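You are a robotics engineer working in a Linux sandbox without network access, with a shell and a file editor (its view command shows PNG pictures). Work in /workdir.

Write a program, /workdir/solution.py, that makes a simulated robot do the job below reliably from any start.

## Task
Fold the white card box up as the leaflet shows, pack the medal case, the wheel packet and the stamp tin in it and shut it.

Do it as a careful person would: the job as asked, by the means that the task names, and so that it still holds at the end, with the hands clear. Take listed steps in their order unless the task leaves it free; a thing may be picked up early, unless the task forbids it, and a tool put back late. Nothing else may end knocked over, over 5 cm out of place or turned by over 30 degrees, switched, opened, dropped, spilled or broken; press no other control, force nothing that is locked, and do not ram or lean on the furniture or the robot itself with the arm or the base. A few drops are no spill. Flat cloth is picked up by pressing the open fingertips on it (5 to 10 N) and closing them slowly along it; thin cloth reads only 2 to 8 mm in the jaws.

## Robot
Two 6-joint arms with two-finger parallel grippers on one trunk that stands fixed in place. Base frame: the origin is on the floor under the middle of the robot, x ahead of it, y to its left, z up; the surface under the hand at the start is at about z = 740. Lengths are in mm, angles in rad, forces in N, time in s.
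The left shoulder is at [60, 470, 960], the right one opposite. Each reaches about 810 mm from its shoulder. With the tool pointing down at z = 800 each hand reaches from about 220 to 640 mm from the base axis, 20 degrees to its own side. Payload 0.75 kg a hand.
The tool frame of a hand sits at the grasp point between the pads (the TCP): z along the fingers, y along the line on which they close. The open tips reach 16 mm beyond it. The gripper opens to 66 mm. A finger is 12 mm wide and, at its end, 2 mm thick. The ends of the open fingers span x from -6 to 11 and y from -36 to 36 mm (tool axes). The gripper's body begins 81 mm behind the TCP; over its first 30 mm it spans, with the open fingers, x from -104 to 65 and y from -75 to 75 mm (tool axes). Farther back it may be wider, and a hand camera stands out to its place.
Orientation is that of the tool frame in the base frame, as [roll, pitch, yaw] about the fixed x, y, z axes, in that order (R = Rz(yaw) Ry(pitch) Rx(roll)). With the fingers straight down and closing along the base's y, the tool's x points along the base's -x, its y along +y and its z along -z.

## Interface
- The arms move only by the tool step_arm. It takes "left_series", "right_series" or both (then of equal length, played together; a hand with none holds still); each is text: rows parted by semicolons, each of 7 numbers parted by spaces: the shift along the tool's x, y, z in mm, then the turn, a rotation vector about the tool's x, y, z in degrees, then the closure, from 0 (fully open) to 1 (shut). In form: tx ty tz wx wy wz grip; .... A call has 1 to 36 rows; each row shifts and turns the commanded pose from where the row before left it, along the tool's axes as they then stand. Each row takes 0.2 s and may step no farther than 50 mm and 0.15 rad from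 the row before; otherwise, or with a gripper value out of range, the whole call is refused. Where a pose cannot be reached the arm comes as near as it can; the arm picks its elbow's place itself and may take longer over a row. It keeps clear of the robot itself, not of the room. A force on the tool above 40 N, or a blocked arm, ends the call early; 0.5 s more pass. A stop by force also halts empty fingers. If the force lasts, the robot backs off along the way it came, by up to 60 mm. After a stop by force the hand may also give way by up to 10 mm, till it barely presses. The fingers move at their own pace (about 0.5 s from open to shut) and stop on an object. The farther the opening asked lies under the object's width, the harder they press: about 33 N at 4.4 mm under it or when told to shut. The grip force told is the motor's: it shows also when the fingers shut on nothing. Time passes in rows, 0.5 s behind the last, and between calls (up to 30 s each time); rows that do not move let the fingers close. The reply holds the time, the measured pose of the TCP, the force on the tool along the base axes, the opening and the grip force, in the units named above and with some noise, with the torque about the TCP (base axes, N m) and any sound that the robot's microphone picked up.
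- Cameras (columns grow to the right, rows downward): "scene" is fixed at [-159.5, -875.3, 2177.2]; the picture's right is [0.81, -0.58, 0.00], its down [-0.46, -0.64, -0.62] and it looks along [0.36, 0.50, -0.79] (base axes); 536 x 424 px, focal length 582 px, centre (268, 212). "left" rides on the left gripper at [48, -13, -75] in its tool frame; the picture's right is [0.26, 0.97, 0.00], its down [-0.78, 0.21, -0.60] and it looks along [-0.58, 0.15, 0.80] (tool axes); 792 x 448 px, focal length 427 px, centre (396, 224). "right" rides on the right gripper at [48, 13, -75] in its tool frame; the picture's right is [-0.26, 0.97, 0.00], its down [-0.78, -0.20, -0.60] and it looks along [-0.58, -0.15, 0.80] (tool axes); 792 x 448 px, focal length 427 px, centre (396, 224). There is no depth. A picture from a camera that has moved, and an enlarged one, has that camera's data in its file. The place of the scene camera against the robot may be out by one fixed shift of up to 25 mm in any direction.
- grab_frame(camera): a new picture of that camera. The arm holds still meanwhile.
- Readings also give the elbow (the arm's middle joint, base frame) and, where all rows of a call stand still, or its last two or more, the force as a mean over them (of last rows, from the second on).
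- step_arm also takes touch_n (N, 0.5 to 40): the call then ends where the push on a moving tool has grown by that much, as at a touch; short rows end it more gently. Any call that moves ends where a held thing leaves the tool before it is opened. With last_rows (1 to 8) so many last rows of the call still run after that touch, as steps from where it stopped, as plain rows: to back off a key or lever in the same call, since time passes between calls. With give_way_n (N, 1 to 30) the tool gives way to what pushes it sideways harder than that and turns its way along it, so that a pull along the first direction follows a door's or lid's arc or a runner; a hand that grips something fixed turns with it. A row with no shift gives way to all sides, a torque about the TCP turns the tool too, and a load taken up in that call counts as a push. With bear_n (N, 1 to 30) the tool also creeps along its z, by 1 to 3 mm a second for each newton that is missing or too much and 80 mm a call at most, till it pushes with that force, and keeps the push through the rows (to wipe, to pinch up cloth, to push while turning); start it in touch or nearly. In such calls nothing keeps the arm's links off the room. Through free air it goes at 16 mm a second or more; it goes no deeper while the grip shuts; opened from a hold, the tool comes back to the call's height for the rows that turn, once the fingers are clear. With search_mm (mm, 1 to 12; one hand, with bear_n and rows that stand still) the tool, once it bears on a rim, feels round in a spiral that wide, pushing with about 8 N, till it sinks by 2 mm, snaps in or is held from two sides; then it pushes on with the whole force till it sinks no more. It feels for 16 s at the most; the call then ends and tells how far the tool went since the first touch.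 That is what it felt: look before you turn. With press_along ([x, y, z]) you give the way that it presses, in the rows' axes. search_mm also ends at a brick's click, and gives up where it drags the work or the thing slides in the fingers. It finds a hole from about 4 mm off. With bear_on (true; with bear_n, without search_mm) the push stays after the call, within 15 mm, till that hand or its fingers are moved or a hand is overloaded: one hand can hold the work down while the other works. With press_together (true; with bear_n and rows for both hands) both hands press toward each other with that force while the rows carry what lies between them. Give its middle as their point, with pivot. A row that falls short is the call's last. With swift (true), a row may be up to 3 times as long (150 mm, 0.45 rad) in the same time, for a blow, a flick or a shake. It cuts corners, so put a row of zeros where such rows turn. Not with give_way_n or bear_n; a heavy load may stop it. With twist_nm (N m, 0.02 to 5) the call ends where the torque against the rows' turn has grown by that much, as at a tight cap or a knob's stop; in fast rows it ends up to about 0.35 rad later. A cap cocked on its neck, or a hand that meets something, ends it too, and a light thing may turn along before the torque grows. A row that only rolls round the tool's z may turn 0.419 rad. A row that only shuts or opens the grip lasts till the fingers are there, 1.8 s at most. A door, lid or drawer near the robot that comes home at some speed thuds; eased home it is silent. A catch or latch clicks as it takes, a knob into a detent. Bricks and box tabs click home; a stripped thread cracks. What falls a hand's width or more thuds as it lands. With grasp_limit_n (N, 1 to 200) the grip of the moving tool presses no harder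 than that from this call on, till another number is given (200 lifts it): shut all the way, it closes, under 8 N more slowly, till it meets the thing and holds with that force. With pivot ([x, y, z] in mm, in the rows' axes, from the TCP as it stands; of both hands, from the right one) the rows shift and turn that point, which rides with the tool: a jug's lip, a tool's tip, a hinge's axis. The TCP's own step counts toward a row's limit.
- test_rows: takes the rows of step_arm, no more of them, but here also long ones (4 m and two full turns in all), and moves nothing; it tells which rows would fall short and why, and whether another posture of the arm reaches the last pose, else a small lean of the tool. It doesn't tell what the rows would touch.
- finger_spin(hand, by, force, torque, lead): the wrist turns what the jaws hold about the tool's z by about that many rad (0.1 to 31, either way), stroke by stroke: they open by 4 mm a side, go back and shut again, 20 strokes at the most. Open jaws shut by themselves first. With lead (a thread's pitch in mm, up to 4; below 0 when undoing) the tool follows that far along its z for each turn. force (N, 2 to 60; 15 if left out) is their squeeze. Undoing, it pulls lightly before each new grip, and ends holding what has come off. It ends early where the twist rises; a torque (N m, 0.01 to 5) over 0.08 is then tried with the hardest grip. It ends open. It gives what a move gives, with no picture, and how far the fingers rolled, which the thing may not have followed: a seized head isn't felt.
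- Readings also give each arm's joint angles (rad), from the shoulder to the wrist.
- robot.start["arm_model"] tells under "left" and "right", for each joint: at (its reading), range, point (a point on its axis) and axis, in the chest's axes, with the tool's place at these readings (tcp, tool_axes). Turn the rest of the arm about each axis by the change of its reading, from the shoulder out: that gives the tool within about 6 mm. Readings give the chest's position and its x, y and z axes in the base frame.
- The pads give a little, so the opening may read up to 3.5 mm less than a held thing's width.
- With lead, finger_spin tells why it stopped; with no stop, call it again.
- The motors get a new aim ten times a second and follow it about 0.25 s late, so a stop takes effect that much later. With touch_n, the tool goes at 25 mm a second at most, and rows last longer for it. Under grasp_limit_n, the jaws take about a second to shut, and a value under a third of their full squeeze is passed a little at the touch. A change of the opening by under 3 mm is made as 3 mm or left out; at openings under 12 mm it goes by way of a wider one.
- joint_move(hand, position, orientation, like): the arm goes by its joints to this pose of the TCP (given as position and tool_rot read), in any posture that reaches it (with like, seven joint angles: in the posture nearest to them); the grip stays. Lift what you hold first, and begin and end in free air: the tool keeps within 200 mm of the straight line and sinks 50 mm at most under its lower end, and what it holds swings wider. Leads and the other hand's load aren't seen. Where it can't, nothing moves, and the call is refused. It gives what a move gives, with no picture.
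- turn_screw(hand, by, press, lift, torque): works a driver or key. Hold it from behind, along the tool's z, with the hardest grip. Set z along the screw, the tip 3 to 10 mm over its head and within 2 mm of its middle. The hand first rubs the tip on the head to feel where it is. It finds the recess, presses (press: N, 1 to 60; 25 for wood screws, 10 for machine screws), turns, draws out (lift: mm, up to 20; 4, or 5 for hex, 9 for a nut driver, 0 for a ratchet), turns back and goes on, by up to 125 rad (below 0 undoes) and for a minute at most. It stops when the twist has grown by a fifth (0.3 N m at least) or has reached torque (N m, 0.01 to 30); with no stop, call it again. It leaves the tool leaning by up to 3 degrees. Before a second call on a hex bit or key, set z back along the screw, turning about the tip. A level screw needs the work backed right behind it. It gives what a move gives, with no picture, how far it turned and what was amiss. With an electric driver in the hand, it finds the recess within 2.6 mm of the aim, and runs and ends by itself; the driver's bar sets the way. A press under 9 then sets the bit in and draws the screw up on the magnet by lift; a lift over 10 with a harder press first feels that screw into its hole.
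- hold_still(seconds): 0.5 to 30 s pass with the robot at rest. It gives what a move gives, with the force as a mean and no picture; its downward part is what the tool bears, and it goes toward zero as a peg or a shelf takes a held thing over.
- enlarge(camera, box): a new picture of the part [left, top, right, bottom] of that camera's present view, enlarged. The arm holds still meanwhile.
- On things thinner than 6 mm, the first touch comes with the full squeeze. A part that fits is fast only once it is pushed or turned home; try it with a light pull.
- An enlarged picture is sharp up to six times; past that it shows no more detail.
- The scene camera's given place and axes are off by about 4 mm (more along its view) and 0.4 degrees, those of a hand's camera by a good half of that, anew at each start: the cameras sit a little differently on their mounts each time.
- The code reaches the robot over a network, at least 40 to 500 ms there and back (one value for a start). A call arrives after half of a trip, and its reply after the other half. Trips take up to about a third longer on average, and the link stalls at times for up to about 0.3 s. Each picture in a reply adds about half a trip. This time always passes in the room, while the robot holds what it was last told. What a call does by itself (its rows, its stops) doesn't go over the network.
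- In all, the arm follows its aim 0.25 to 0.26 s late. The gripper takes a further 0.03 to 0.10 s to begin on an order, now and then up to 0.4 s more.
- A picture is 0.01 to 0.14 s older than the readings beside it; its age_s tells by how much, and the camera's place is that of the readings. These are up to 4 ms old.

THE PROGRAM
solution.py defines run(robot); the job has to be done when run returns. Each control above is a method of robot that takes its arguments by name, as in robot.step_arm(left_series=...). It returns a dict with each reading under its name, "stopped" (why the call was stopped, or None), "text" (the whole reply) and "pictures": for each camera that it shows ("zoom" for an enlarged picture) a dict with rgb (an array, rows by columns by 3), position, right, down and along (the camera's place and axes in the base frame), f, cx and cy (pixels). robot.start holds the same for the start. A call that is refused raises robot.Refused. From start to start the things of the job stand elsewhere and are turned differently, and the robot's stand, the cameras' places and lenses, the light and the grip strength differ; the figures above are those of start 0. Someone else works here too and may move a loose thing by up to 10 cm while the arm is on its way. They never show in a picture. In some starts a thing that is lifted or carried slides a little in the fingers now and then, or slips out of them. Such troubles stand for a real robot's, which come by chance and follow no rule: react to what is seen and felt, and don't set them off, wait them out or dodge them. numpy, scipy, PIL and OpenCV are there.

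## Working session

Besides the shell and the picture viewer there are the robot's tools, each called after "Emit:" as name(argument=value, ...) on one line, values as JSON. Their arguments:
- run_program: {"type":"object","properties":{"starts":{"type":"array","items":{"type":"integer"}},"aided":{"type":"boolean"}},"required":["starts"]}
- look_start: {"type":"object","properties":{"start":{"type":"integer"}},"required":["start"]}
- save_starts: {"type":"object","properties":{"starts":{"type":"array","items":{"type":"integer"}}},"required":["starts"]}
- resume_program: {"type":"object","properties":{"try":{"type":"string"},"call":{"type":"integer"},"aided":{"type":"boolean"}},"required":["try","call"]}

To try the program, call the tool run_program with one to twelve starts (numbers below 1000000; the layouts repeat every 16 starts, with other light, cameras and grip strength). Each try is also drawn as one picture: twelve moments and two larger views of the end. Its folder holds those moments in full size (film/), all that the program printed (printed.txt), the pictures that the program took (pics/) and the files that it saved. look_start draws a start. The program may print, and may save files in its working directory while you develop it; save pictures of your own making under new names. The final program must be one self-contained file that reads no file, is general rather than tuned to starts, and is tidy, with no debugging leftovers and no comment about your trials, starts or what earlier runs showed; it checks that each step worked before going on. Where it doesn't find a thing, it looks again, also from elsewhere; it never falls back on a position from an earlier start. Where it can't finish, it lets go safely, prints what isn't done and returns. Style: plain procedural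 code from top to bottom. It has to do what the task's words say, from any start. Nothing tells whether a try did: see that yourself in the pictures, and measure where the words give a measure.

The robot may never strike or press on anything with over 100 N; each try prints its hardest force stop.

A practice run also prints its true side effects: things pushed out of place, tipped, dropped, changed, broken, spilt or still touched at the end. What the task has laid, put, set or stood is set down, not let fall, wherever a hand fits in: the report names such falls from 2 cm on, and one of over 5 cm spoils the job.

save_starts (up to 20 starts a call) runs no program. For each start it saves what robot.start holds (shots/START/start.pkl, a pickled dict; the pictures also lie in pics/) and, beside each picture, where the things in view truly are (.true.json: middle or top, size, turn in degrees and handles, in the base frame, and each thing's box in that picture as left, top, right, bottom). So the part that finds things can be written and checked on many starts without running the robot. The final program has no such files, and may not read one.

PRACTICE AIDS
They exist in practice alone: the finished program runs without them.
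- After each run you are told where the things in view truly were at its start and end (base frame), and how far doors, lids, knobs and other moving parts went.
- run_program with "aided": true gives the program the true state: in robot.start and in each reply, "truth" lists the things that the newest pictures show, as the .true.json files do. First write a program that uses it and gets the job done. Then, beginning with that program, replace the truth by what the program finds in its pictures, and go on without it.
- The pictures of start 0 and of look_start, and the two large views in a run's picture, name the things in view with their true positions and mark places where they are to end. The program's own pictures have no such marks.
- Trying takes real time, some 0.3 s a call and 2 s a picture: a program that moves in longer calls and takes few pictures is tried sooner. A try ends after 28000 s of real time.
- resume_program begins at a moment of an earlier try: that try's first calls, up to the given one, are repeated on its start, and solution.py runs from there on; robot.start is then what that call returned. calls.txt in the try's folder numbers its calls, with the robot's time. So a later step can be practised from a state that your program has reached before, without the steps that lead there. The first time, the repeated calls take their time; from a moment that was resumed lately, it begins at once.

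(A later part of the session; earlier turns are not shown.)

```bash
cd /workdir/tool; cat > t8.py <<'P'
from ev import *
import multiprocessing as mp
_cl=lib.climb; last={}
def cl(score,x,ways,sizes):
    r=_cl(score,x,ways,sizes)
    if len(x)==6 and score(r)>last.get('s',-1e9): last.update(score=score,x=r,s=score(r))
    return r
lib.climb=cl
def go(f):
    d=pickle.load(open(f,'rb')); state.update({k:v for k,v in d.items() if k not in('views','name')},holder=None,locked=True)
    vs=[unslim(v) for v in d['views']]; R,o=box_frame(state['box']); s=[]
    for n in GOODS:
        if n!=d['name'] and max(np.abs((state['goods'][m][:3]-o)@R)[:2].max() for m in(n,d['name']))>80: continue
        last.clear(); r=find_fallen(vs,n)
        if not r: continue
        sc=last['score']; a=r[0][:,0] if abs(r[0][2,0])<.7 else r[0][:,1]
        flat=max(sc(_cl(sc,vec(*r[1][:2],TABLE+z+GOODS[n][2]/2,np.arctan2(a[1],a[0]),0,0),np.diag([1,1,0,.03,0,0])[[0,1,3]],(6,3,1.5,.7))) for z in(0,4))
        s.append('%s%s %+.0f z%.0f t%.0f r%.3f'%('*'*(n==d['name']),n[:1],block_corners(n,*r)[:,2].max()-TABLE-GOODS[n][2],r[1][2]-TABLE,np.degrees(np.arccos(abs(r[0][2,2]))),flat/last['s']))
    return f[14:-4].replace('start','').replace('fallen_','')+' %d '%len(vs)+' | '.join(s)
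if __name__=='__main__':
    print(*mp.Pool(2).map(go,sorted(glob.glob('/workdir/runs/1*/fallen*'))),sep='\n')
P
timeout 570 ./py t8.py
```

```text
105_109/1852 6 *m +50 z57 t6 r0.350
105_109/2027 6 *w +27 z26 t80 r0.693
105_109/2102 6 *w +27 z25 t83 r0.717
105_109/2178 6 *w +27 z26 t86 r0.718
105_109/2392 3 *w +26 z24 t88 r0.675
107_109/1851 6 *m +50 z57 t6 r0.349
107_109/1904 6 *m +52 z57 t7 r0.340
107_109/2082 6 *w +10 z16 t5 r0.983
107_109/2134 6 *w +9 z17 t3 r0.983
107_109/2186 6 *w +10 z16 t5 r0.983
107_109/2238 6 *w +10 z16 t5 r0.983
108_109/1851 6 *m +50 z57 t7 r0.253
108_109/2022 6 *w +28 z27 t47 r0.779
108_109/2183 3 *w +9 z17 t2 r0.973
108_109/2245 3 *w +6 z14 t3 r0.994
109_109/1851 6 *m +3 z11 t4 r1.002
109_109/1994 6 *w +7 z16 t1 r0.986
109_109/2080 6 *w +5 z13 t5 r0.993
109_109/2168 6 *w +6 z14 t4 r0.996
109_109/2219 6 *w +6 z14 t6 r0.995
110_109/1912 6 *w +8 z15 t6 r0.984
110_109/2008 6 *w +6 z13 t4 r0.995
110_109/2085 6 *w +9 z16 t4 r0.992
110_109/2279 6 m +15 z17 t18 r1.013 | w +6 z15 t1 r0.990 | *s +44 z33 t70 r0.794
110_109/2332 6 m +11 z15 t13 r1.007 | w +6 z15 t2 r0.991 | *s +43 z34 t72 r0.789
110_109/2384 6 m +13 z15 t18 r0.998 | w +7 z16 t3 r0.994 | *s +44 z34 t73 r0.789
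110_109/2437 6 m +15 z16 t20 r1.002 | w +6 z15 t1 r0.995 | *s +43 z33 t73 r0.786
111_109/1962 6 m +31 z25 t29 r1.007 | w +5 z15 t1 r0.995 | *s +47 z34 t68 r0.800
111_109/2074 6 m +27 z24 t25 r0.978 | w +43 z38 t31 r0.781 | *s +40 z33 t38 r0.864
111_109/2172 3 *s +5 z10 t5 r0.993
112_312/0208 6 *s +4 z7 t9 r0.970
112_312/2190 3 *m +10 z12 t18 r0.976
112_312/2342 6 *w +6 z14 t7 r0.984
112_313/1990 6 *m +10 z11 t18 r0.947
112_313/2133 6 *w +3 z11 t5 r0.992
112_314/2311 3 *w +3 z11 t2 r0.991
112_314/2501 3 *s +12 z13 t21 r0.984
112_314/2569 3 *s +10 z12 t20 r0.981
112_315/2223 6 *m +3 z9 t9 r0.963
112_315/2377 6 *w +19 z24 t18 r0.865
112_315/2451 3 *w -2 z8 t0 r0.993
112_315/2598 6 *s +6 z9 t9 r0.986
112_316/2147 6 *m +5 z12 t5 r0.995
112_316/2287 3 *w +6 z14 t6 r0.989
112_316/2403 3 *s +12 z13 t23 r0.950
112_316/2457 3 *s +11 z12 t23 r0.964
112_316/2537 6 m +6 z13 t6 r0.991 | w +8 z16 t3 r0.994 | *s +11 z15 t15 r0.991
112_317/2125 6 *m +10 z13 t16 r0.967
112_317/2302 6 *w +3 z11 t3 r0.992
112_318/2240 6 *m +12 z12 t21 r0.907
112_318/2379 6 m +16 z16 t24 r0.964 | *w +5 z14 t1 r0.997
112_318/2515 6 m +15 z15 t24 r0.966 | *w +7 z15 t4 r0.997
112_318/2633 6 m +15 z15 t23 r0.939 | *w +4 z14 t2 r0.999
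112_318/2766 3 *s +8 z9 t11 r0.986
112_319/2307 6 *m +6 z7 t15 r0.939
112_319/2434 3 *w +2 z11 t2 r0.989
112_319/2566 6 *w +3 z12 t2 r0.989
112_320/2230 6 *m +6 z12 t11 r0.973
112_320/2382 6 *w +18 z21 t15 r0.930
112_320/2455 3 *w +1 z11 t1 r0.997
112_321/2197 6 *m +10 z9 t26 r0.966
112_321/2341 6 m +8 z13 t12 r0.980 | *w +6 z15 t2 r0.997
112_321/2485 6 m +2 z10 t5 r1.000 | w +13 z17 t15 r0.981 | *s +12 z16 t15 r0.988
112_321/2579 6 m +19 z19 t22 r0.968 | w +8 z16 t8 r0.990 | *s +19 z19 t25 r0.981
112_321/2654 6 m +8 z13 t10 r0.997 | w +4 z14 t0 r0.996 | *s +6 z11 t9 r0.995
```

```bash
cd /workdir; python3 - <<'P'
def sub(f,a,b):
    s=open('src/'+f).read(); assert s.count(a)==1,(f,a,s.count(a)); open('src/'+f,'w').write(s.replace(a,b))
sub('d_room.py','''def find_fallen(views, name):
    """The axes and the middle of a good that may lie in any way; None unless two of the views show it."""
''','''def find_tipped(views, name):
    """The axes and the middle of a good, if two or more of the views show that it does not lie flat."""
''')
sub('d_room.py','''    ways = np.diag([1, 1, 1, 0.03, 0.03, 0.03])
    return frame(max((climb(score, x, ways, (6, 3, 1.5, 0.7)) for x in sorted(guesses, key=score)[-12:]), key=score))
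''','''    ways, sizes, top = np.diag([1, 1, 1, 0.03, 0.03, 0.03]), (6, 3, 1.5, 0.7), TABLE + GOODS[name][2]
    free = max((climb(score, x, ways, sizes) for x in sorted(guesses, key=score)[-12:]), key=score)
    flat = max((climb(score, vec(*free[:2], (TABLE + top) / 2 + floor, yaw, 0, 0), ways[[0, 1, 3]], sizes)
                for floor in (0, CARD + 1) for yaw in np.radians(range(0, 180, 45))), key=score)
    tipped = score(flat) < 0.93 * score(free) and block_corners(name, *frame(free))[:, 2].max() > top + 14
    return frame(free) if tipped else None
''')
sub('h_skills.py','''        fallen = find_fallen(views, name)
        if not fallen or block_corners(name, *fallen)[:, 2].max() < TABLE + GOODS[name][2] + 12:
''','''        tipped = find_tipped(views, name)
        if not tipped:
''')
sub('h_skills.py','right_good(name, *fallen)','right_good(name, *tipped)')
sub('h_skills.py','''    move(hand, backed(pose_aimed(hand), 0, 0.0), grasp_limit_n=12)
''','''    if miss(hand)[2] > 11:
        raise Trouble('the fingers do not get down beside the %s' % name)
    move(hand, backed(pose_aimed(hand), 0, 0.0), grasp_limit_n=12)
''')
sub('h_skills.py','''            move(hand, grasp_pose(place, grip, 66, 24), grasp_pose(place, grip, 66), step=4)
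''','''            crowded = any(np.linalg.norm((state['goods'][other] - place)[:2]) < 85 for other in state['packed'])
            opening = GOODS[name][1] + 12 if crowded else 66
            move(hand, *[grasp_pose(place, grip, opening, height) for height in (32, 24, 0)], step=4)
''')
sub('i_job.py',"lambda: state['locked'], 5)","lambda: state['locked'], 7)")
sub('i_job.py','''    set_down = []

''','''    set_down, retried = set(), set()

''')
sub('i_job.py','''        if again:
            recover_good(name)
        move_good(name, slot(name))
        set_down.append(name)

    def make_sure(name):
        insist('pack the ' + name, lambda k: pack(name, True), lambda: overhang(name) < 12, 2)
        state['packed'].add(name)
''','''        if again:
            retried.add(name)
            recover_good(name)
        move_good(name, slot(name))
        set_down.add(name)
        look()
        if overhang(name) >= 0:
            seek_good(name, state['views'])

    def pack_neatly(name, again):
        set_down.discard(name)
        insist('pack the ' + name, lambda k: pack(name, again or k > 0), lambda: name in set_down and overhang(name) < 0,
               4, False, None)

    def make_sure(name):
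        insist('pack the ' + name, lambda k: pack(name, True), lambda: overhang(name) < 12, 2, True, None)
        state['packed'].add(name)
''')
sub('i_job.py','''        insist('pack the ' + name, lambda k: pack(name, k > 0), lambda: name in set_down and overhang(name) < 0, 4, False)
        make_sure(name)
''','''        pack_neatly(name, False)
        make_sure(name)
    if retried:
        views = views_round(box_frame(state['box'])[1])
        for name in [name for name in GOODS if find_tipped(views, name)]:
            pack_neatly(name, True)
''')
P
sed -i 's/find_fallen/find_tipped/g' tool/x_rand.py tool/x_drop.py tool/dry.py tool/t8.py; awk 'length>128{print FILENAME": "FNR}' src/*.py; cd tool; ./mk.py lib; cat > t9.py <<'P'
from ev import *
import multiprocessing as mp
def go(f):
    d=pickle.load(open(f,'rb')); state.update({k:v for k,v in d.items() if k not in('views','name')},holder=None,locked=True)
    vs=[unslim(v) for v in d['views']]; R,o=box_frame(state['box']); s=[]
    for n in GOODS:
        if n!=d['name'] and max(np.abs((state['goods'][m][:3]-o)@R)[:2].max() for m in(n,d['name']))>80: continue
        if find_tipped(vs,n): s.append(n[0])
    return f[14:-4].replace('start','').replace('fallen_','')+':'+''.join(s)+' ' if s else ''
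if __name__=='__main__':
    print(*mp.Pool(2).map(go,sorted(glob.glob('/workdir/runs/1*/fallen*'))),sep='')
P
timeout 400 ./py t9.py; sed -n '/^def can_carry/,$p' ../src/h_skills.py
```

```text
105_109/1852:m 105_109/2027:w 105_109/2102:w 105_109/2178:w 105_109/2392:w 107_109/1851:m 107_109/1904:m 108_109/1851:m 108_109/2022:w 110_109/2279:s 110_109/2332:s 110_109/2384:s 110_109/2437:s 111_109/1962:s 111_109/2074:ws 112_315/2377:w 
def can_carry():
    """Whether the flap stands high enough to be pinched."""
    Q, t = panel_frames(state['folds'])['flap']
    return (Q @ vec(0, 305, 0) + t)[2] > (16 if state['folds']['flap'] > 35 else 28)


def carried(pose, box):
    """A pose as it would be if the box took the hand along to the place box."""
    (R0, origin0), (R1, origin1) = box_frame(state['box']), box_frame(box)
    return origin1 + R1 @ R0.T @ (pose[0] - origin0), R1 @ R0.T @ pose[1], pose[2], pose[3]


def plan_carry(goal):
    """The grip on the flap by which the box can be drawn to the place goal, or None."""
    options = [(0.1 * abs(turn), ('flap', (0, 305), turn - 90, roll)) for turn in range(-45, 46, 15) for roll in (1, -1)]
    return choose(state['lid hand'], options,
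                  lambda grip: [(carried(backed(pinch_pose(grip, {}), distance, 40), box), [])
                                for box in places_between(state['box'], goal, 3) for distance in (0, 75)])[1]


def carry_box(goal):
    """Pinch the flap and draw the box over the table to the place goal."""
    hand, grip = state['lid hand'], plan_carry(goal)
    if grip is None:
        raise Trouble('the flap is out of reach')
    pinch(hand, grip, 40)
    move(hand, *[carried(pinch_pose(grip, {}), box) for box in places_between(state['box'], goal, 7)])
    shift_packed(state['box'], goal)
    state['box'] = goal
    release(hand, 40)


def slide_box(goal):
    """Press on the flat blank and slide it over the table to the place goal; it keeps its yaw."""
    end = vec(*goal[:2], state['box'][2])
    options = [(0.02 * abs(y - 40) + 0.04 * tilt, ((0, y), axes(lean(tilt, level(heading)), level(heading + 90)), 56.0))
               for y in (-40, 40, 180) for tilt in (10, 25) for heading in range(0, 360, 30)]

    def steps(hold):
        return [(carried(hold_pose(hold, height), box), []) for box in (state['box'], end) for height in (CARD, 110)]

    _, hand, hold, _ = cheapest(plan_pair(each, options, steps, ()) for each in HANDS)
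    if hold is None:
        raise Trouble('the blank is out of reach')
    park(other_hand(hand))
    press(hand, hold, 8)
    way = np.append((end - state['box'])[:2], 0)
    drawing = (*state['hold'][:3], 4 * way / max(10, np.linalg.norm(way)) - 8 * UP)
    state['hold'] = carried(state['hold'], end)
    move(hand, drawing, carried(drawing, end), state['hold'], step=5)
    state['box'] = end
    unpress()


def shift_box(goal):
    """Bring the box to the place goal."""
    clear_way(goal)
    if can_carry():
        carry_box(goal)
    else:
        slide_box(goal)
    look()


def better_place(plan, bound):
    """A place for the box at which a plan costs less than bound, or None."""
    here, goal = state['box'], None
    for k, place in enumerate(work_places(can_carry())[:120]):
        if bound < EASY - 6 + 0.1 * k:
            break
        state['box'] = place
        cost = plan()[0] + 0.05 * k
        state['box'] = here
        if cost < bound and (not can_carry() or plan_carry(place)):
            goal, bound = place, cost
    return goal


def arrange(plan):
    """Make a plan, which gives its cost first; where that is high, first move the box to where it is lower."""
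    best = plan()
    for _ in range(2 if can_carry() else 4):
        goal = better_place(plan, best[0] - 6) if best[0] > EASY else None
        if goal is None:
            break
        shift_box(goal)
        best = plan()
    if best[0] == np.inf:
        raise Trouble('the hands cannot get at the card')
    return best[1:]
```

```bash
cd /workdir; n=$(grep -n '#31 shut' runs/112_start321/log.txt | cut -d: -f1); sed -n "$((n+6)),$((n+48))p" runs/112_start321/log.txt | cut -c1-170; cat runs/088*/log.txt runs/112*/log.txt | grep -E '^ +[0-9]+ [lr]\[-?[0-9]+ -?[0-9]+ (6|8|10)\] e\[[-0-9 ]+\] 6[4-6]' | sed -E 's/.*e\[-?[0-9]+ -?[0-9]+ (-?[0-9]+)\].*/\1/' | sort -n | uniq -c | tr '\n' ';'
```

```text
    2730 l[3 118 69] e[-3 -2 -2] 65.8 | l=26 b=66 dy=-1
    2733 l[3 75 67] e[-7 -6 -6] 65.8 r[4 -85 42] e[-2 1 0] 0.0 | b=91 l=36 dy=1
    2736 l[3 61 54] e[-4 0 -4] 66.0 | l=63
    2740 l[3 61 54] e[-3 0 -4] 66.0 r[4 -112 88] e[0 0 0] 0.0 |
    2741 l[4 60 51] e[-3 0 -3] 66.0 | l=66
    2745 l[4 60 51] e[-3 -3 1] 66.0 r[3 -68 75] e[0 -1 -1] 0.0 | fl=103 l=62 dy=-4
    2747 l[4 57 40] e[-2 -2 0] 66.0 r[3 -74 56] e[-1 2 1] 0.0 | fl=108 b=87 l=83 be-=93 dy=-5
    2751 l[3 57 38] e[-1 -3 2] 66.0 r[4 -102 66] e[0 0 0] 0.0 | fl=93 dx=2
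    2752 l[3 57 31] e[0 -4 9] 66.0 F30 | dy=-7
    2759 l[4 104 95] e[-3 -3 -1] 66.0 r[3 -137 115] e[0 0 2] 0.0 | be-=89 be+=89
    2768 l[-28 181 265] e[-2 -1 -4] 66.0 |
    2774 r[14 -159 317] e[0 0 -3] 65.5 |
  > b=86 l=83 w+=66 y=-54 yaw=-15 TRUE be-:89 fl:92 be+:89 w+:97
    2804 r[3 -132 90] e[2 1 1] 0.0 | dx=-1 dy=1
    2806 r[4 -94 42] e[0 -1 1] 0.0 |
    2807 r[4 -85 42] e[0 1 0] 0.0 |
    2813 l[4 180 124] e[-2 -4 -2] 66.0 |
    2816 l[4 104 74] e[-3 -3 -3] 66.0 |
    2821 l[3 118 69] e[-1 -3 0] 66.0 |
    2824 l[3 75 67] e[-3 -4 -3] 66.0 r[4 -85 42] e[-3 3 -1] 0.0 |
    2826 l[4 61 54] e[0 2 -3] 66.0 |
    2831 l[4 61 54] e[0 2 -4] 66.0 r[3 -112 88] e[0 1 1] 0.0 |
    2832 l[3 59 51] e[0 2 -4] 66.0 |
    2836 l[3 59 51] e[1 0 0] 66.0 r[3 -68 75] e[-2 2 1] 0.0 | dx=2
    2838 l[3 57 40] e[-4 -2 -7] 66.0 r[4 -71 56] e[-5 7 3] 0.0 | fl=89 l=90 dy=-2
    2842 l[4 57 38] e[-3 -1 -9] 66.0 r[3 -102 66] e[1 1 0] 0.0 | l=95 fl=85
    2844 l[3 57 31] e[-3 -2 -2] 66.0 | b=89 l=93 fl=87
    2871 l[4 104 95] e[1 -1 1] 66.0 r[4 -137 115] e[1 1 1] 0.0 | b=88 l=95 fl=85 w+=91
    2876 l[-28 165 247] e[-1 0 0] 66.0 |
    2882 r[14 -167 247] e[-1 1 0] 66.0 |
  > b=90 l=93 w-=62 fl=70 TRUE be-:89 fl:85 be+:89 w-:93
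    2911 l[-212 468 254] e[0 -3 -1] 66.0 | dx=-0
    2915 r[12 -403 254] e[2 2 3] 66.0 |
end t=2915 real 5176
     11 -2;     37 -1;     30 0;     15 1;      1 2;      1 16;
```

```bash
cd /workdir/tool; cat dr.sh; cut -c1-220 dry.py
```

```text
#!/bin/bash
cd /workdir/tool
cat ../src/*.py dbg.py > /tmp/dry_solution.py
printf '%s\n' "$@" | xargs -P2 -I{} sh -c 'OMP_NUM_THREADS=1 timeout 900 python3 dry.py {} > /tmp/d_{}.txt 2>&1'
for s in "$@"; do grep -vE '^ +(~|File|try:|raise)' /tmp/d_$s.txt | sed -E 's/ unseen.*//; s/, [0-9]+ plans [0-9]+s//; s/^(#[0-9]+) [a-z_ ]+ t=[0-9]+/\1/; s/[a-zT+-]+=-?[0-9]+/&/g; s/ (s[+-]|[fb]e[+-]|w[+-]|fl|[lTftib])=-?[0-9]+//g; s/  >//g; /^leaflet/d' | tr -d '\n' | sed -E 's/ +/ /g; s/ ?\([a-z ]+->[^)]*\)/*/g; s/ (lift the lid off the table|pack the [a-z]+ [a-z]+)//g; s/pack the [a-z ]+t=[0-9]+//g'; echo; done
"""dry.py LAYOUT...: kinematic run of solution.py (built with dbg) with an ideal card"""
import sys,runpy,numpy as np,json,pickle,os,glob
from scipy.spatial.transform import Rotation as Ro
os.makedirs('/tmp/dry',exist_ok=True); os.chdir('/tmp/dry')
for lay in sys.argv[1:]:
    g=runpy.run_path('/tmp/dry_solution.py'); G=g['run'].__globals__; state=G['state']; G['DBG'].update(cheat=True,echo=True)
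    start=pickle.load(open('/workdir/shots/%s/start.pkl'%(lay if lay.isdigit() else 0),'rb'))
    class Fake:
        class Refused(Exception): pass
        def __init__(s):
            s.start=start; s.t=0; s.calls=s.pics=0; s.pose={h:[np.array(start[h+'_position']),Ro.from_euler('xyz',start[h+'_tool_rot']).as_matrix(),66] for h in('left','right')}; s.held=1.7; s.first=True
        def rep(s):
            r={'clock':s.t,'stopped':None,'text':'click'}; s.calls+=1
            for h,(p,R,o) in s.pose.items():
                if h in state['aim']: q=state['aim'][h]
                else: q=G['inverse'](h,p,R,strict=False)
                r.update({h+'_position':list(p),h+'_tool_rot':list(Ro.from_matrix(R).as_euler('xyz')),h+'_opening':max(o,s.held),h+'_joint angles':list(np.insert(G['inverse'](h,p,R,like=q,strict=False),2,0))})
            return r
        def hold_still(s,seconds): s.t+=seconds; return s.rep()
        def joint_move(s,**k): return s.rep()
        def step_arm(s,**k):
            for h in('left','right'):
                if h+'_series' in k:
                    rows=np.array([[float(v) for v in r.split()] for r in k[h+'_series'].split(';')])
                    assert len(rows)<=36 and np.linalg.norm(rows[:,:3],axis=1).max()<=50 and np.radians(np.linalg.norm(rows[:,3:6],axis=1)).max()<=.15,('refused',np.abs(rows).max(0))
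                    q=s.aims[h]; s.pose[h]=[*G['forward'](h,q-G['joint_error'](q,state['errors'][h])),66*(1-rows[-1,6])]
            s.t+=.2*len(rows)+.5
            return s.rep()
        def grab_frame(s,camera,box=None):
            s.pics+=1
            p=start['pictures'][camera] if s.first else {'rgb':np.zeros((20,20,3),'u1'),'position':[0,0,2000],'right':[1,0,0],'down':[0,-1,0],'along':[0,0,-1],'f':500,'cx':10,'cy':10}
            return {'pictures':{camera:p,'zoom':p}}
        enlarge=grab_frame
    F=Fake(); F.aims={}
    def rows_for(hand,path,f=G['rows_for']): F.aims[hand]=path[-1][0]; return f(hand,path)
    G['rows_for']=rows_for
    def survey():
        saved=[f for f in glob.glob('/workdir/runs/*/state_1.pkl') if int(f.split('start')[1].split('/')[0])%16==int(lay)] if lay.isdigit() else ['/tmp/st/%s.pkl'%lay.lstrip('t')]
        if saved:
            d=pickle.load(open(sorted(saved)[-1],'rb')); state.update({k:d[k] for k in('box','goods','leaflet','table','way','lid hand','front hand')}); state['wheel side']=np.sign(state['goods']['wheel packet'][1]); F.f
        T={t['name']:t for f in glob.glob('/workdir/shots/%s/pics/*.true.json'%lay) for t in json.load(open(f))['things']}
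        b=T['white card box']; state['box']=np.array([*b['centre'][:2],np.radians(b['yaw'])])
        for k,n in enumerate(G['GOODS']): t=T.get(n,{'centre':[400+60*k,-500+1000*(k==0)],'yaw':0}); state['goods'][n]=np.array([*t['centre'][:2],740,np.radians(t['yaw'])])
        views=[G['take_view']('scene')]; F.first=False
        state['leaflet']=G['find_leaflet'](views); gr=G['table_grid'](4.)[::5,::5].reshape(-1,3)-[0,0,3]; state['table']=gr[(gr[:,0]>330)&(gr[:,0]<700)&(abs(gr[:,1]-state["box"][1])<600)]
        state['wheel side']=1; state['way']=np.sign(np.cos(state['box'][2])); state['lid hand'],state['front hand']=G['HANDS'][::int(state['way'])]
        print('leaflet',[l[1] for l in state['leaflet']])
    if 'STATE' in G: F.first=False; F.start={}
    else: G['survey']=survey
    G['seek_good']=lambda *a,**k:None; G['find_good']=lambda *a,**k:(None,0)
    def held(name,w):
        f=G[name]
        def h(*a):
            keep=F.held; F.held=w(*a)
            try: return f(*a)
            finally: F.held=keep
        G[name]=h
    held('move_good',lambda n,goal:(print(' (%s->%s)'%(n,goal[:2].round()),end=''),G['GOODS'][n][1]-1)[1]); held('tuck_front',lambda k:8.5); held('carry_box',lambda k:1.7)
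    if not lay.isdigit():
        rr=np.random.default_rng(int(lay[1:]))
        def noisy(goal,f=G['carry_box']): f(goal); state['box']=state['box']+rr.normal(0,[4,4,.025])
        G['carry_box']=noisy
    print('=== layout',lay); g['run'](F); print('calls',F.calls,'pics',F.pics)
```

```bash
cd /workdir/tool; python3 - <<'P'
s=open('dry.py').read()
s=s.replace("    print('=== layout',lay)","""    if os.environ.get('DROP'):
        n=[0,0]
        def cg(hand,name,*a,f=G['carry_good']):
            f(hand,name,*a)
            if name=='stamp tin' and state['packed'] and not n[0]: n[0]=1; raise G['Trouble']('DROP')
        def ft(views,name):
            if name=='wheel packet' and n[1]<2:
                n[1]+=1; p=state['goods'][name]; print('Trying TIPPED'); return G['rot_z'](p[3])@G['rot_x'](np.pi/2),p[:3]+[0,0,20]
        G['carry_good']=cg; G['find_tipped']=ft; held('right_good',lambda *a:19.5)
    print('=== layout',lay)""")
open('dry.py','w').write(s)
P
time DROP=1 timeout 560 ./ds.sh t48 t57; tail -n 9 /tmp/d_t48.txt /tmp/d_t57.txt | cut -c1-200
```

```text
t48 c12 *8 Trying to: DROP. Trying TIPPED
t57 c12 *8 Trying to: DROP. Trying TIPPED
==> /tmp/d_t48.txt <==
  > 
 (stamp tin->[330.  39.])  > 
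Trying TIPPED
#28 pack the wheel packet t=1558 Trying TIPPED
  > 
 (wheel packet->[350.  94.])  > 
#32 shut the lid t=1688   > b=90 l=90 fl=90
end t=1778 real 28
calls 530 pics 102

==> /tmp/d_t57.txt <==
  > 
 (stamp tin->[362. -83.])  > 
Trying TIPPED
#28 pack the wheel packet t=1560 Trying TIPPED
  > 
 (wheel packet->[359. -26.])  > 
#32 shut the lid t=1692   > b=90 l=90 fl=90
end t=1781 real 31
calls 536 pics 104
real	0m32.080s
user	0m58.689s
sys	0m0.328s
```

```bash
cd /workdir/tool; timeout 500 ./ds.sh t50 t52 t53 t54 t59 t61 t62 t72 s1 s2 s3 s4; ./mk.py final; cd ..; rm -rf src_113; cp -r src src_113; cp solution.py solution_113.py; python3 -m pyflakes solution.py 2>&1 | head; grep -nE 'open\(|pickle|DBG|imwrite' solution.py; wc -l solution.py; head -30 solution.py
```

```text
t50 c12 *6 | t52 c12 *7 | t53 c13 *6 | t54 c13 *6 | t59 c12 *6 | t61 c12 *4 | t62 c12 *4 | t72 c13 *7 | s1 c14 *4 | s2 c11 *3 | s3 c13 *4 | s4 c14 *7 | 
python3.13: No module named pyflakes
2416 solution.py
import re
from itertools import product

import cv2
import numpy as np
from scipy.optimize import least_squares
from scipy.spatial.distance import cdist
from scipy.spatial.transform import Rotation

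# ---------------------------------------------------------------- geometry and kinematics

HANDS = ('left', 'right')
SIDE = {'left': 1, 'right': -1}
TABLE = 740.0
TIP = 16.0                                  # the finger tips reach this far beyond the TCP
UPPER, FORE, WRIST = np.hypot(60, 300), 300.0, 200.0
LIMITS = np.array([[-3.0, 3.0], [-1.75, 1.18], [0.3, 3.05], [-2.95, 2.95], [-1.75, 2.1], [-2.9, 2.9]])
X, Y, UP = np.eye(3)
GOODS = {'medal case': np.array([54.0, 54, 20]), 'wheel packet': np.array([95.0, 40, 20]),
         'stamp tin': np.array([75.0, 46, 18])}

state = {}                                  # everything that is known about the robot and the room


class Trouble(Exception):
    """Something that went wrong in a step, which may be tried again."""


class Failure(Exception):
    """A step that could not be done."""
```

Emit:
run_program(starts=[216,217,218,219,220,221,222,223,224,225,226,227], aided=false)

```text
start 216: the program ran to its end; ended at 2805 s after 765 calls; force stops 0; side effects: none; picture: runs/113_start216/film.png
truly, at the start (base frame, mm): white card box middle [486.0, 73.0, 741.0], turned -24.0 degrees; medal case middle [356.0, -184.0, 750.0], turned 7.0 degrees; white card box inside top [487.0, 75.0, 743.0], turned -24.0 degrees; wheel packet middle [602.0, 519.0, 750.0], turned -13.0 degrees; stamp tin middle [310.0, -88.0, 749.0], turned 178.0 degrees; white card box inner wall middle [422.0, -73.0, 741.0], turned to 0.0 degrees (shut 90.0, open 0.0); white card box wall top middle [433.0, -49.0, 741.0], turned to -0.0 degrees (shut 90.0, open 0.0); white card box left front ear middle [342.0, 19.0, 741.0], turned to -0.0 degrees (shut 90.0, open 0.0); white card box front wall middle [444.0, -24.0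, 741.0], turned to -0.0 degrees (shut 90.0, open 0.0); white card box right front ear middle [544.0, -69.0, 741.0], turned to -0.0 degrees (shut 90.0, open 0.0); white card box left side middle [385.0, 118.0, 741.0], turned to 0.0 degrees (shut 90.0, open 0.0); white card box left back ear middle [427.0, 214.0, 741.0], turned to 0.0 degrees (shut 90.0, open 0.0); white card box right side middle [588.0, 29.0, 741.0], turned to 0.0 degrees (shut 90.0, open 0.0); white card box left lid wing middle [478.0, 305.0, 741.0], turned to 0.0 degrees (shut 90.0, open 0.0); white card box back wall middle [529.0, 170.0, 741.0], turned to -0.0 degrees (shut 90.0, open 0.0); white card box lid middle [569.0, 262.0, 741.0], turned to 0.0 degrees (shut 90.0, open 0.0)
truly, at the end (base frame, mm): white card box middle [380.0, 20.0, 741.0], turned -10.0 degrees; medal case middle [417.0, -7.0, 753.0], turned 170.0 degrees; stamp tin middle [344.0, 3.0, 752.0], turned 171.0 degrees; white card box left back ear middle [335.0, 108.0, 766.0], turned to 89.7 degrees (shut 90.0, open 0.0); white card box back wall middle [395.0, 101.0, 766.0], turned to 87.5 degrees (shut 90.0, open 0.0)
truly, parts that move: white card box inner wall turns from 90 (shut) to 0 (open) degrees: 0 at the start, -2.8 to 107.8 on the way, 97.2 at the end; white card box wall top turns from 90 (shut) to 0 (open) degrees: -0 at the start, -3.4 to 118.9 on the way, 81.8 at the end; white card box left front ear turns from 90 (shut) to 0 (open) degrees: -0 at the start, -1.8 to 156.1 on the way, 89.6 at the end; white card box front wall turns from 90 (shut) to 0 (open) degrees: -0 at the start, -6.7 to 91.8 on the way, 89.5 at the end; white card box right front ear turns from 90 (shut) to 0 (open) degrees: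 -0 at the start, -2.4 to 153.4 on the way, 89.6 at the end; white card box left side turns from 90 (shut) to 0 (open) degrees: 0 at the start, 0 to 92 on the way, 89.7 at the end; white card box left back ear turns from 90 (shut) to 0 (open) degrees: 0 at the start, -4.8 to 163.1 on the way, 89.7 at the end; white card box right side turns from 90 (shut) to 0 (open) degrees: 0 at the start, 0 to 137.7 on the way, 89.7 at the end

start 217: the program ran to its end; ended at 2293 s after 644 calls; force stops 0; side effects: none; picture: runs/113_start217/film.png
truly, at the start (base frame, mm): white card box middle [392.0, 58.0, 741.0], turned -157.0 degrees; medal case middle [289.0, -206.0, 750.0], turned -75.0 degrees; white card box inside top [393.0, 57.0, 743.0], turned -157.0 degrees; wheel packet middle [321.0, 336.0, 750.0], turned 149.0 degrees; stamp tin middle [478.0, -373.0, 749.0], turned -79.0 degrees; white card box wall top middle [340.0, 181.0, 741.0], turned to -0.0 degrees (shut 90.0, open 0.0); white card box front wall middle [351.0, 156.0, 741.0], turned to -0.0 degrees (shut 90.0, open 0.0); white card box inner wall middle [329.0, 206.0, 741.0], turned to 0.0 degrees (shut 90.0, open 0.0); white card box left front ear middle [451.0, 201.0, 741.0], turned to -0.0 degrees (shut 90.0, open 0.0); white card box right front ear middle [248.0, 114.0, 741.0], turned to -0.0 degrees (shut 90.0, open 0.0); white card box left side middle [494.0, 102.0, 741.0], turned to 0.0 degrees (shut 90.0, open 0.0); white card box right back ear middle [332.0, -82.0, 741.0], turned to 0.0 degrees (shut 90.0, open 0.0); white card box right side middle [290.0, 15.0, 741.0], turned to 0.0 degrees (shut 90.0, open 0.0); white card box right lid wing middle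 [382.0, -174.0, 741.0], turned to 0.0 degrees (shut 90.0, open 0.0); white card box back wall middle [434.0, -39.0, 741.0], turned to -0.0 degrees (shut 90.0, open 0.0); white card box left back ear middle [535.0, 5.0, 741.0], turned to 0.0 degrees (shut 90.0, open 0.0)
truly, at the end (base frame, mm): white card box middle [391.0, -52.0, 741.0], turned -168.0 degrees; medal case middle [433.0, -71.0, 753.0], turned -78.0 degrees; white card box inside top [391.0, -53.0, 743.0], turned -168.0 degrees; wheel packet middle [363.0, -26.0, 753.0], turned 12.0 degrees; stamp tin middle [368.0, -86.0, 752.0], turned -168.0 degrees; white card box right back ear middle [349.0, -141.0, 766.0], turned to 89.7 degrees (shut 90.0, open 0.0); white card box back wall middle [408.0, -133.0, 766.0], turned to 87.6 degrees (shut 90.0, open 0.0); white card box left back ear middle [466.0, -116.0, 766.0], turned to 89.7 degrees (shut 90.0, open 0.0)
truly, parts that move: white card box wall top turns from 90 (shut) to 0 (open) degrees: -0 at the start, -3.8 to 112.4 on the way, 80.4 at the end; white card box front wall turns from 90 (shut) to 0 (open) degrees: -0 at the start, -7.5 to 91.2 on the way, 89.5 at the end; white card box inner wall turns from 90 (shut) to 0 (open) degrees: 0 at the start, -3.1 to 116.9 on the way, 98.7 at the end; white card box left front ear turns from 90 (shut) to 0 (open) degrees: -0 at the start, -2.7 to 156.2 on the way, 89.6 at the end; white card box right front ear turns from 90 (shut) to 0 (open) degrees: -0 at the start, -1.8 to 158.6 on the way, 89.6 at the end; white card box left side turns from 90 (shut) to 0 (open) degrees: 0 at the start, 0 to 92 on the way, 89.7 at the end; white card box right back ear turns from 90 (shut) to 0 (open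) degrees: 0 at the start, -5.4 to 158.4 on the way, 89.7 at the end; white card box right side turns from 90 (shut) to 0 (open) degrees: 0 at the start, 0 to 138.1 on the way, 89.7 at the end

start 218: the program ran to its end; ended at 2839 s after 777 calls; force stops 0; side effects: none; picture: runs/113_start218/film.png
truly, at the start (base frame, mm): white card box middle [337.0, -177.0, 741.0], turned 9.0 degrees; medal case middle [289.0, -449.0, 750.0], turned 124.0 degrees; white card box inside top [337.0, -175.0, 743.0], turned 9.0 degrees; wheel packet middle [391.0, 255.0, 750.0], turned -37.0 degrees; stamp tin middle [468.0, -453.0, 749.0], turned 127.0 degrees; white card box lid middle [304.0, 27.0, 741.0], turned to 0.0 degrees (shut 90.0, open 0.0); white card box back wall middle [320.0, -73.0, 741.0], turned to -0.0 degrees (shut 90.0, open 0.0); white card box left front ear middle [245.0, -301.0, 741.0], turned to -0.0 degrees (shut 90.0, open 0.0); white card box left lid wing middle [205.0, 14.0, 741.0], turned to 0.0 degrees (shut 90.0, open 0.0); white card box left back ear middle [211.0, -91.0, 741.0], turned to 0.0 degrees (shut 90.0, open 0.0); white card box inner wall middle [363.0, -335.0, 741.0], turned to 0.0 degrees (shut 90.0, open 0.0); white card box wall top middle [359.0, -308.0, 741.0], turned to -0.0 degrees (shut 90.0, open 0.0); white card box front wall middle [354.0, -281.0, 741.0], turned to -0.0 degrees (shut 90.0, open 0.0); white card box right lid wing middle [403.0, 46.0, 741.0], turned to 0.0 degrees (shut 90.0, open 0.0); white card box right back ear middle [429.0, -55.0, 741.0], turned to 0.0 degrees (shut 90.0, open 0.0); white card box lid flap middle [289.0, 121.0, 741.0], turned to 0.0 degrees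 (shut 90.0, open 0.0)
truly, at the end (base frame, mm): white card box middle [382.0, 17.0, 741.0], turned -12.0 degrees; medal case middle [416.0, -11.0, 753.0], turned -104.0 degrees; white card box inside top [382.0, 19.0, 743.0], turned -12.0 degrees; stamp tin middle [347.0, 1.0, 752.0], turned 167.0 degrees; white card box left back ear middle [341.0, 107.0, 766.0], turned to 89.7 degrees (shut 90.0, open 0.0); white card box back wall middle [400.0, 98.0, 766.0], turned to 87.6 degrees (shut 90.0, open 0.0)
truly, parts that move: white card box lid turns from 90 (shut) to 0 (open) degrees: 0 at the start, 0 to 94.9 on the way, 94.9 at the end; white card box back wall turns from 90 (shut) to 0 (open) degrees: -0 at the start, -4.4 to 90.7 on the way, 87.6 at the end; white card box left front ear turns from 90 (shut) to 0 (open) degrees: -0 at the start, -1.4 to 154.8 on the way, 89.6 at the end; white card box left lid wing turns from 90 (shut) to 0 (open) degrees: 0 at the start, 0 to 156.1 on the way, 93.2 at the end; white card box left back ear turns from 90 (shut) to 0 (open) degrees: 0 at the start, -5 to 156.8 on the way, 89.7 at the end; white card box inner wall turns from 90 (shut) to 0 (open) degrees: 0 at the start, -2.9 to 110.9 on the way, 97.4 at the end; white card box wall top turns from 90 (shut) to 0 (open) degrees: -0 at the start, -3.5 to 113.7 on the way, 81.6 at the end; white card box front wall turns from 90 (shut) to 0 (open) degrees: -0 at the start, -7 to 91.4 on the way, 89.5 at the end
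Trying to pack the stamp tin: stopped in row 5 (right hand): the held thing left the tool; the commanded pose is now the measured one.
Trying to pack the stamp tin: stopped in row 8 (right hand): the held thing left the tool; the commanded pose is now the measured one.

start 219: the program ran to its end; ended at 2755 s after 768 calls; force stops 0; side effects: none; picture: runs/113_start219/film.png
truly, at the start (base frame, mm): white card box middle [351.0, -140.0, 741.0], turned -17.0 degrees; medal case middle [337.0, -452.0, 750.0], turned 166.0 degrees; wheel packet middle [502.0, 256.0, 750.0], turned 18.0 degrees; stamp tin middle [608.0, -363.0, 749.0], turned -2.0 degrees; white card box lid middle [411.0, 58.0, 741.0], turned to 0.0 degrees (shut 90.0, open 0.0); white card box left lid wing middle [316.0, 90.0, 741.0], turned to 0.0 degrees (shut 90.0, open 0.0); white card box back wall middle [382.0, -38.0, 741.0], turned to -0.0 degrees (shut 90.0, open 0.0); white card box left back ear middle [276.0, -7.0, 741.0], turned to 0.0 degrees (shut 90.0, open 0.0); white card box lid flap middle [439.0, 150.0, 741.0], turned to 0.0 degrees (shut 90.0, open 0.0); white card box right front ear middle [426.0, -274.0, 741.0], turned to -0.0 degrees (shut 90.0, open 0.0); white card box inner wall middle [305.0, -293.0, 741.0], turned to 0.0 degrees (shut 90.0, open 0.0); white card box right lid wing middle [508.0, 32.0, 741.0], turned to 0.0 degrees (shut 90.0, open 0.0); white card box wall top middle [313.0, -267.0, 741.0], turned to -0.0 degrees (shut 90.0, open 0.0); white card box right back ear middle [487.0, -71.0, 741.0], turned to 0.0 degrees (shut 90.0, open 0.0); white card box front wall middle [321.0, -241.0, 741.0], turned to -0.0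 degrees (shut 90.0, open 0.0); white card box left side middle [245.0, -108.0, 741.0], turned to 0.0 degrees (shut 90.0, open 0.0)
truly, at the end (base frame, mm): white card box middle [362.0, 42.0, 741.0], turned -11.0 degrees; white card box inside top [362.0, 44.0, 743.0], turned -11.0 degrees; white card box left back ear middle [319.0, 131.0, 766.0], turned to 89.4 degrees (shut 90.0, open 0.0); white card box back wall middle [378.0, 123.0, 766.0], turned to 87.5 degrees (shut 90.0, open 0.0); white card box right back ear middle [436.0, 107.0, 766.0], turned to 89.4 degrees (shut 90.0, open 0.0)
truly, parts that move: white card box lid turns from 90 (shut) to 0 (open) degrees: 0 at the start, 0 to 94.9 on the way, 94.9 at the end; white card box left lid wing turns from 90 (shut) to 0 (open) degrees: 0 at the start, 0 to 154.1 on the way, 91.7 at the end; white card box back wall turns from 90 (shut) to 0 (open) degrees: -0 at the start, -5.2 to 90.6 on the way, 87.5 at the end; white card box left back ear turns from 90 (shut) to 0 (open) degrees: 0 at the start, -4.8 to 155.1 on the way, 89.4 at the end; white card box lid flap turns from 90 (shut) to 0 (open) degrees: 0 at the start, 0 to 107.5 on the way, 84.7 at the end; white card box right front ear turns from 90 (shut) to 0 (open) degrees: -0 at the start, -2 to 158.1 on the way, 89.6 at the end; white card box inner wall turns from 90 (shut) to 0 (open) degrees: 0 at the start, -3.1 to 118.7 on the way, 98.1 at the end; white card box right lid wing turns from 90 (shut) to 0 (open) degrees: 0 at the start, 0 to 153.3 on the way, 91.3 at the end
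Trying to lift the lid off the table: the hands cannot get at the card.

start 220: the program ran to its end; ended at 2262 s after 633 calls; force stops 0; side effects: none; picture: runs/113_start220/film.png
truly, at the start (base frame, mm): white card box middle [360.0, -125.0, 741.0], turned 0.0 degrees; medal case middle [279.0, -531.0, 750.0], turned 83.0 degrees; white card box inside top [360.0, -124.0, 743.0], turned 0.0 degrees; wheel packet middle [421.0, 268.0, 750.0], turned -180.0 degrees; stamp tin middle [290.0, -427.0, 749.0], turned 32.0 degrees; white card box left back ear middle [249.0, -21.0, 741.0], turned to 0.0 degrees (shut 90.0, open 0.0); white card box back wall middle [360.0, -20.0, 741.0], turned to -0.0 degrees (shut 90.0, open 0.0); white card box left lid wing middle [259.0, 83.0, 741.0], turned to 0.0 degrees (shut 90.0, open 0.0); white card box lid middle [359.0, 81.0, 741.0], turned to 0.0 degrees (shut 90.0, open 0.0); white card box left side middle [250.0, -126.0, 741.0], turned to 0.0 degrees (shut 90.0, open 0.0); white card box right back ear middle [470.0, -20.0, 741.0], turned to 0.0 degrees (shut 90.0, open 0.0); white card box right lid wing middle [460.0, 85.0, 741.0], turned to 0.0 degrees (shut 90.0, open 0.0); white card box lid flap middle [359.0, 177.0, 741.0], turned to 0.0 degrees (shut 90.0, open 0.0); white card box right side middle [471.0, -125.0, 741.0], turned to 0.0 degrees (shut 90.0, open 0.0); white card box left front ear middle [251.0, -233.0, 741.0], turned to -0.0 degrees (shut 90.0, open 0.0); white card box front wall middle [361.0, -231.0, 741.0], turned to -0.0 degrees (shut 90.0, open 0.0)
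truly, at the end (base frame, mm): white card box middle [362.0, 50.0, 741.0], turned -12.0 degrees; white card box inside top [362.0, 52.0, 743.0], turned -12.0 degrees; wheel packet middle [346.0, 88.0, 753.0], turned 167.0 degrees; stamp tin middle [329.0, 33.0, 752.0], turned 168.0 degrees; white card box left back ear middle [320.0, 139.0, 766.0], turned to 89.7 degrees (shut 90.0, open 0.0); white card box back wall middle [379.0, 131.0, 766.0], turned to 87.6 degrees (shut 90.0, open 0.0); white card box right back ear middle [436.0, 114.0, 766.0], turned to 89.8 degrees (shut 90.0, open 0.0); white card box left lid wing middle [284.0, 72.0, 768.0], turned to 94.6 degrees (shut 90.0, open 0.0); white card box lid middle [363.0, 57.0, 786.0], turned to 94.9 degrees (shut 90.0, open 0.0)
truly, parts that move: white card box left back ear turns from 90 (shut) to 0 (open) degrees: 0 at the start, -5.8 to 156.8 on the way, 89.7 at the end; white card box back wall turns from 90 (shut) to 0 (open) degrees: -0 at the start, -4.6 to 90.7 on the way, 87.6 at the end; white card box left lid wing turns from 90 (shut) to 0 (open) degrees: 0 at the start, 0 to 158.5 on the way, 94.6 at the end; white card box lid turns from 90 (shut) to 0 (open) degrees: 0 at the start, 0 to 94.9 on the way, 94.9 at the end; white card box left side turns from 90 (shut) to 0 (open) degrees: 0 at the start, 0 to 91.6 on the way, 89.7 at the end; white card box right back ear turns from 90 (shut) to 0 (open) degrees: 0 at the start, -5.4 to 159.7 on the way, 89.8 at the end; white card box right lid wing turns from 90 (shut) to 0 (open) degrees: 0 at the start, 0 to 150.1 on the way, 89.6 at the end; white card box lid flap turns from 90 (shut) to 0 (open) degrees: 0 at the start, -0.8 to 107.5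 on the way, 84.8 at the end
Trying to set the side walls upright: an arm fell short of its aim.

start 221: the program ran to its end; ended at 2212 s after 586 calls; force stops 0; side effects: none; picture: runs/113_start221/film.png
truly, at the start (base frame, mm): white card box middle [376.0, -172.0, 741.0], turned 5.0 degrees; medal case middle [518.0, -361.0, 750.0], turned 62.0 degrees; white card box inside top [376.0, -170.0, 743.0], turned 5.0 degrees; wheel packet middle [274.0, 363.0, 750.0], turned -178.0 degrees; stamp tin middle [433.0, -456.0, 749.0], turned 171.0 degrees; white card box left lid wing middle [257.0, 28.0, 741.0], turned to 0.0 degrees (shut 90.0, open 0.0); white card box left back ear middle [257.0, -77.0, 741.0], turned to 0.0 degrees (shut 90.0, open 0.0); white card box lid middle [358.0, 34.0, 741.0], turned to 0.0 degrees (shut 90.0, open 0.0); white card box back wall middle [367.0, -66.0, 741.0], turned to -0.0 degrees (shut 90.0, open 0.0); white card box lid flap middle [349.0, 130.0, 741.0], turned to 0.0 degrees (shut 90.0, open 0.0); white card box right lid wing middle [458.0, 46.0, 741.0], turned to 0.0 degrees (shut 90.0, open 0.0); white card box left side middle [266.0, -181.0, 741.0], turned to 0.0 degrees (shut 90.0, open 0.0); white card box wall top middle [388.0, -304.0, 741.0], turned to -0.0 degrees (shut 90.0, open 0.0); white card box inner wall middle [390.0, -331.0, 741.0], turned to 0.0 degrees (shut 90.0, open 0.0); white card box front wall middle [385.0, -277.0, 741.0], turned to -0.0 degrees (shut 90.0, open 0.0); white card box right back ear middle [477.0, -57.0, 741.0], turned to 0.0 degrees (shut 90.0, open 0.0)
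truly, at the end (base frame, mm): white card box middle [358.0, 48.0, 741.0], turned -13.0 degrees; white card box inside top [359.0, 49.0, 743.0], turned -13.0 degrees; white card box left back ear middle [317.0, 137.0, 766.0], turned to 89.4 degrees (shut 90.0, open 0.0); white card box back wall middle [376.0, 128.0, 766.0], turned to 87.5 degrees (shut 90.0, open 0.0); white card box right back ear middle [433.0, 111.0, 765.0], turned to 89.8 degrees (shut 90.0, open 0.0)
truly, parts that move: white card box left lid wing turns from 90 (shut) to 0 (open) degrees: 0 at the start, 0 to 156 on the way, 93.1 at the end; white card box left back ear turns from 90 (shut) to 0 (open) degrees: 0 at the start, -5 to 159.9 on the way, 89.4 at the end; white card box lid turns from 90 (shut) to 0 (open) degrees: 0 at the start, 0 to 94.9 on the way, 94.9 at the end; white card box back wall turns from 90 (shut) to 0 (open) degrees: -0 at the start, -4.8 to 90.6 on the way, 87.5 at the end; white card box lid flap turns from 90 (shut) to 0 (open) degrees: 0 at the start, -0.5 to 115.2 on the way, 84.8 at the end; white card box right lid wing turns from 90 (shut) to 0 (open) degrees: 0 at the start, 0 to 148 on the way, 88.4 at the end; white card box left side turns from 90 (shut) to 0 (open) degrees: 0 at the start, 0 to 92 on the way, 89.6 at the end; white card box wall top turns from 90 (shut) to 0 (open) degrees: -0 at the start, -2.4 to 113.7 on the way, 80.2 at the end

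start 222: the program ran to its end; ended at 2242 s after 617 calls; force stops 0; side effects: none; picture: runs/113_start222/film.png
truly, at the start (base frame, mm): white card box middle [439.0, -120.0, 741.0], turned 22.0 degrees; medal case middle [420.0, -405.0, 750.0], turned 86.0 degrees; white card box inside top [438.0, -118.0, 743.0], turned 22.0 degrees; wheel packet middle [534.0, 377.0, 750.0], turned -125.0 degrees; stamp tin middle [279.0, -345.0, 749.0], turned -63.0 degrees; white card box left front ear middle [377.0, -261.0, 741.0], turned to -0.0 degrees (shut 90.0, open 0.0); white card box lid middle [361.0, 71.0, 741.0], turned to 0.0 degrees (shut 90.0, open 0.0); white card box inner wall middle [499.0, -268.0, 741.0], turned to 0.0 degrees (shut 90.0, open 0.0); white card box wall top middle [489.0, -243.0, 741.0], turned to -0.0 degrees (shut 90.0, open 0.0); white card box back wall middle [399.0, -22.0, 741.0], turned to -0.0 degrees (shut 90.0, open 0.0); white card box left lid wing middle [267.0, 36.0, 741.0], turned to 0.0 degrees (shut 90.0, open 0.0); white card box front wall middle [479.0, -218.0, 741.0], turned to -0.0 degrees (shut 90.0, open 0.0); white card box lid flap middle [325.0, 160.0, 741.0], turned to 0.0 degrees (shut 90.0, open 0.0); white card box left back ear middle [297.0, -64.0, 741.0], turned to 0.0 degrees (shut 90.0, open 0.0); white card box right lid wing middle [453.0, 112.0, 741.0], turned to 0.0 degrees (shut 90.0, open 0.0); white card box right back ear middle [502.0, 19.0, 741.0], turned to 0.0 degrees (shut 90.0, open 0.0)
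truly, at the end (base frame, mm): white card box middle [413.0, -18.0, 741.0], turned -11.0 degrees; medal case middle [450.0, -45.0, 753.0], turned 169.0 degrees; white card box inside top [413.0, -16.0, 743.0], turned -11.0 degrees; stamp tin middle [376.0, -35.0, 752.0], turned -10.0 degrees; white card box wall top middle [398.0, -95.0, 790.0], turned to 82.6 degrees (shut 90.0, open 0.0); white card box front wall middle [398.0, -98.0, 766.0], turned to 89.5 degrees (shut 90.0, open 0.0); white card box inner wall middle [399.0, -91.0, 767.0], turned to 96.6 degrees (shut 90.0, open 0.0); white card box left front ear middle [342.0, -84.0, 766.0], turned to 89.6 degrees (shut 90.0, open 0.0); white card box right front ear middle [455.0, -106.0, 766.0], turned to 89.6 degrees (shut 90.0, open 0.0); white card box lid flap middle [400.0, -87.0, 763.0], turned to 84.8 degrees (shut 90.0, open 0.0)
truly, parts that move: white card box left front ear turns from 90 (shut) to 0 (open) degrees: -0 at the start, -2 to 160.6 on the way, 89.6 at the end; white card box lid turns from 90 (shut) to 0 (open) degrees: 0 at the start, 0 to 94.9 on the way, 94.9 at the end; white card box inner wall turns from 90 (shut) to 0 (open) degrees: 0 at the start, -1.7 to 111.2 on the way, 96.6 at the end; white card box wall top turns from 90 (shut) to 0 (open) degrees: -0 at the start, -2.1 to 114.3 on the way, 82.6 at the end; white card box back wall turns from 90 (shut) to 0 (open) degrees: -0 at the start, -4.4 to 90.6 on the way, 87.5 at the end; white card box left lid wing turns from 90 (shut) to 0 (open) degrees: 0 at the start, 0 to 154 on the way, 91.8 at the end; white card box front wall turns from 90 (shut) to 0 (open) degrees: -0 at the start, -5.2 to 91.7 on the way, 89.5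 at the end; white card box lid flap turns from 90 (shut) to 0 (open) degrees: 0 at the start, -0.7 to 106.9 on the way, 84.8 at the end

start 223: the program ran to its end; ended at 2351 s after 659 calls; force stops 0; side effects: none; picture: runs/113_start223/film.png
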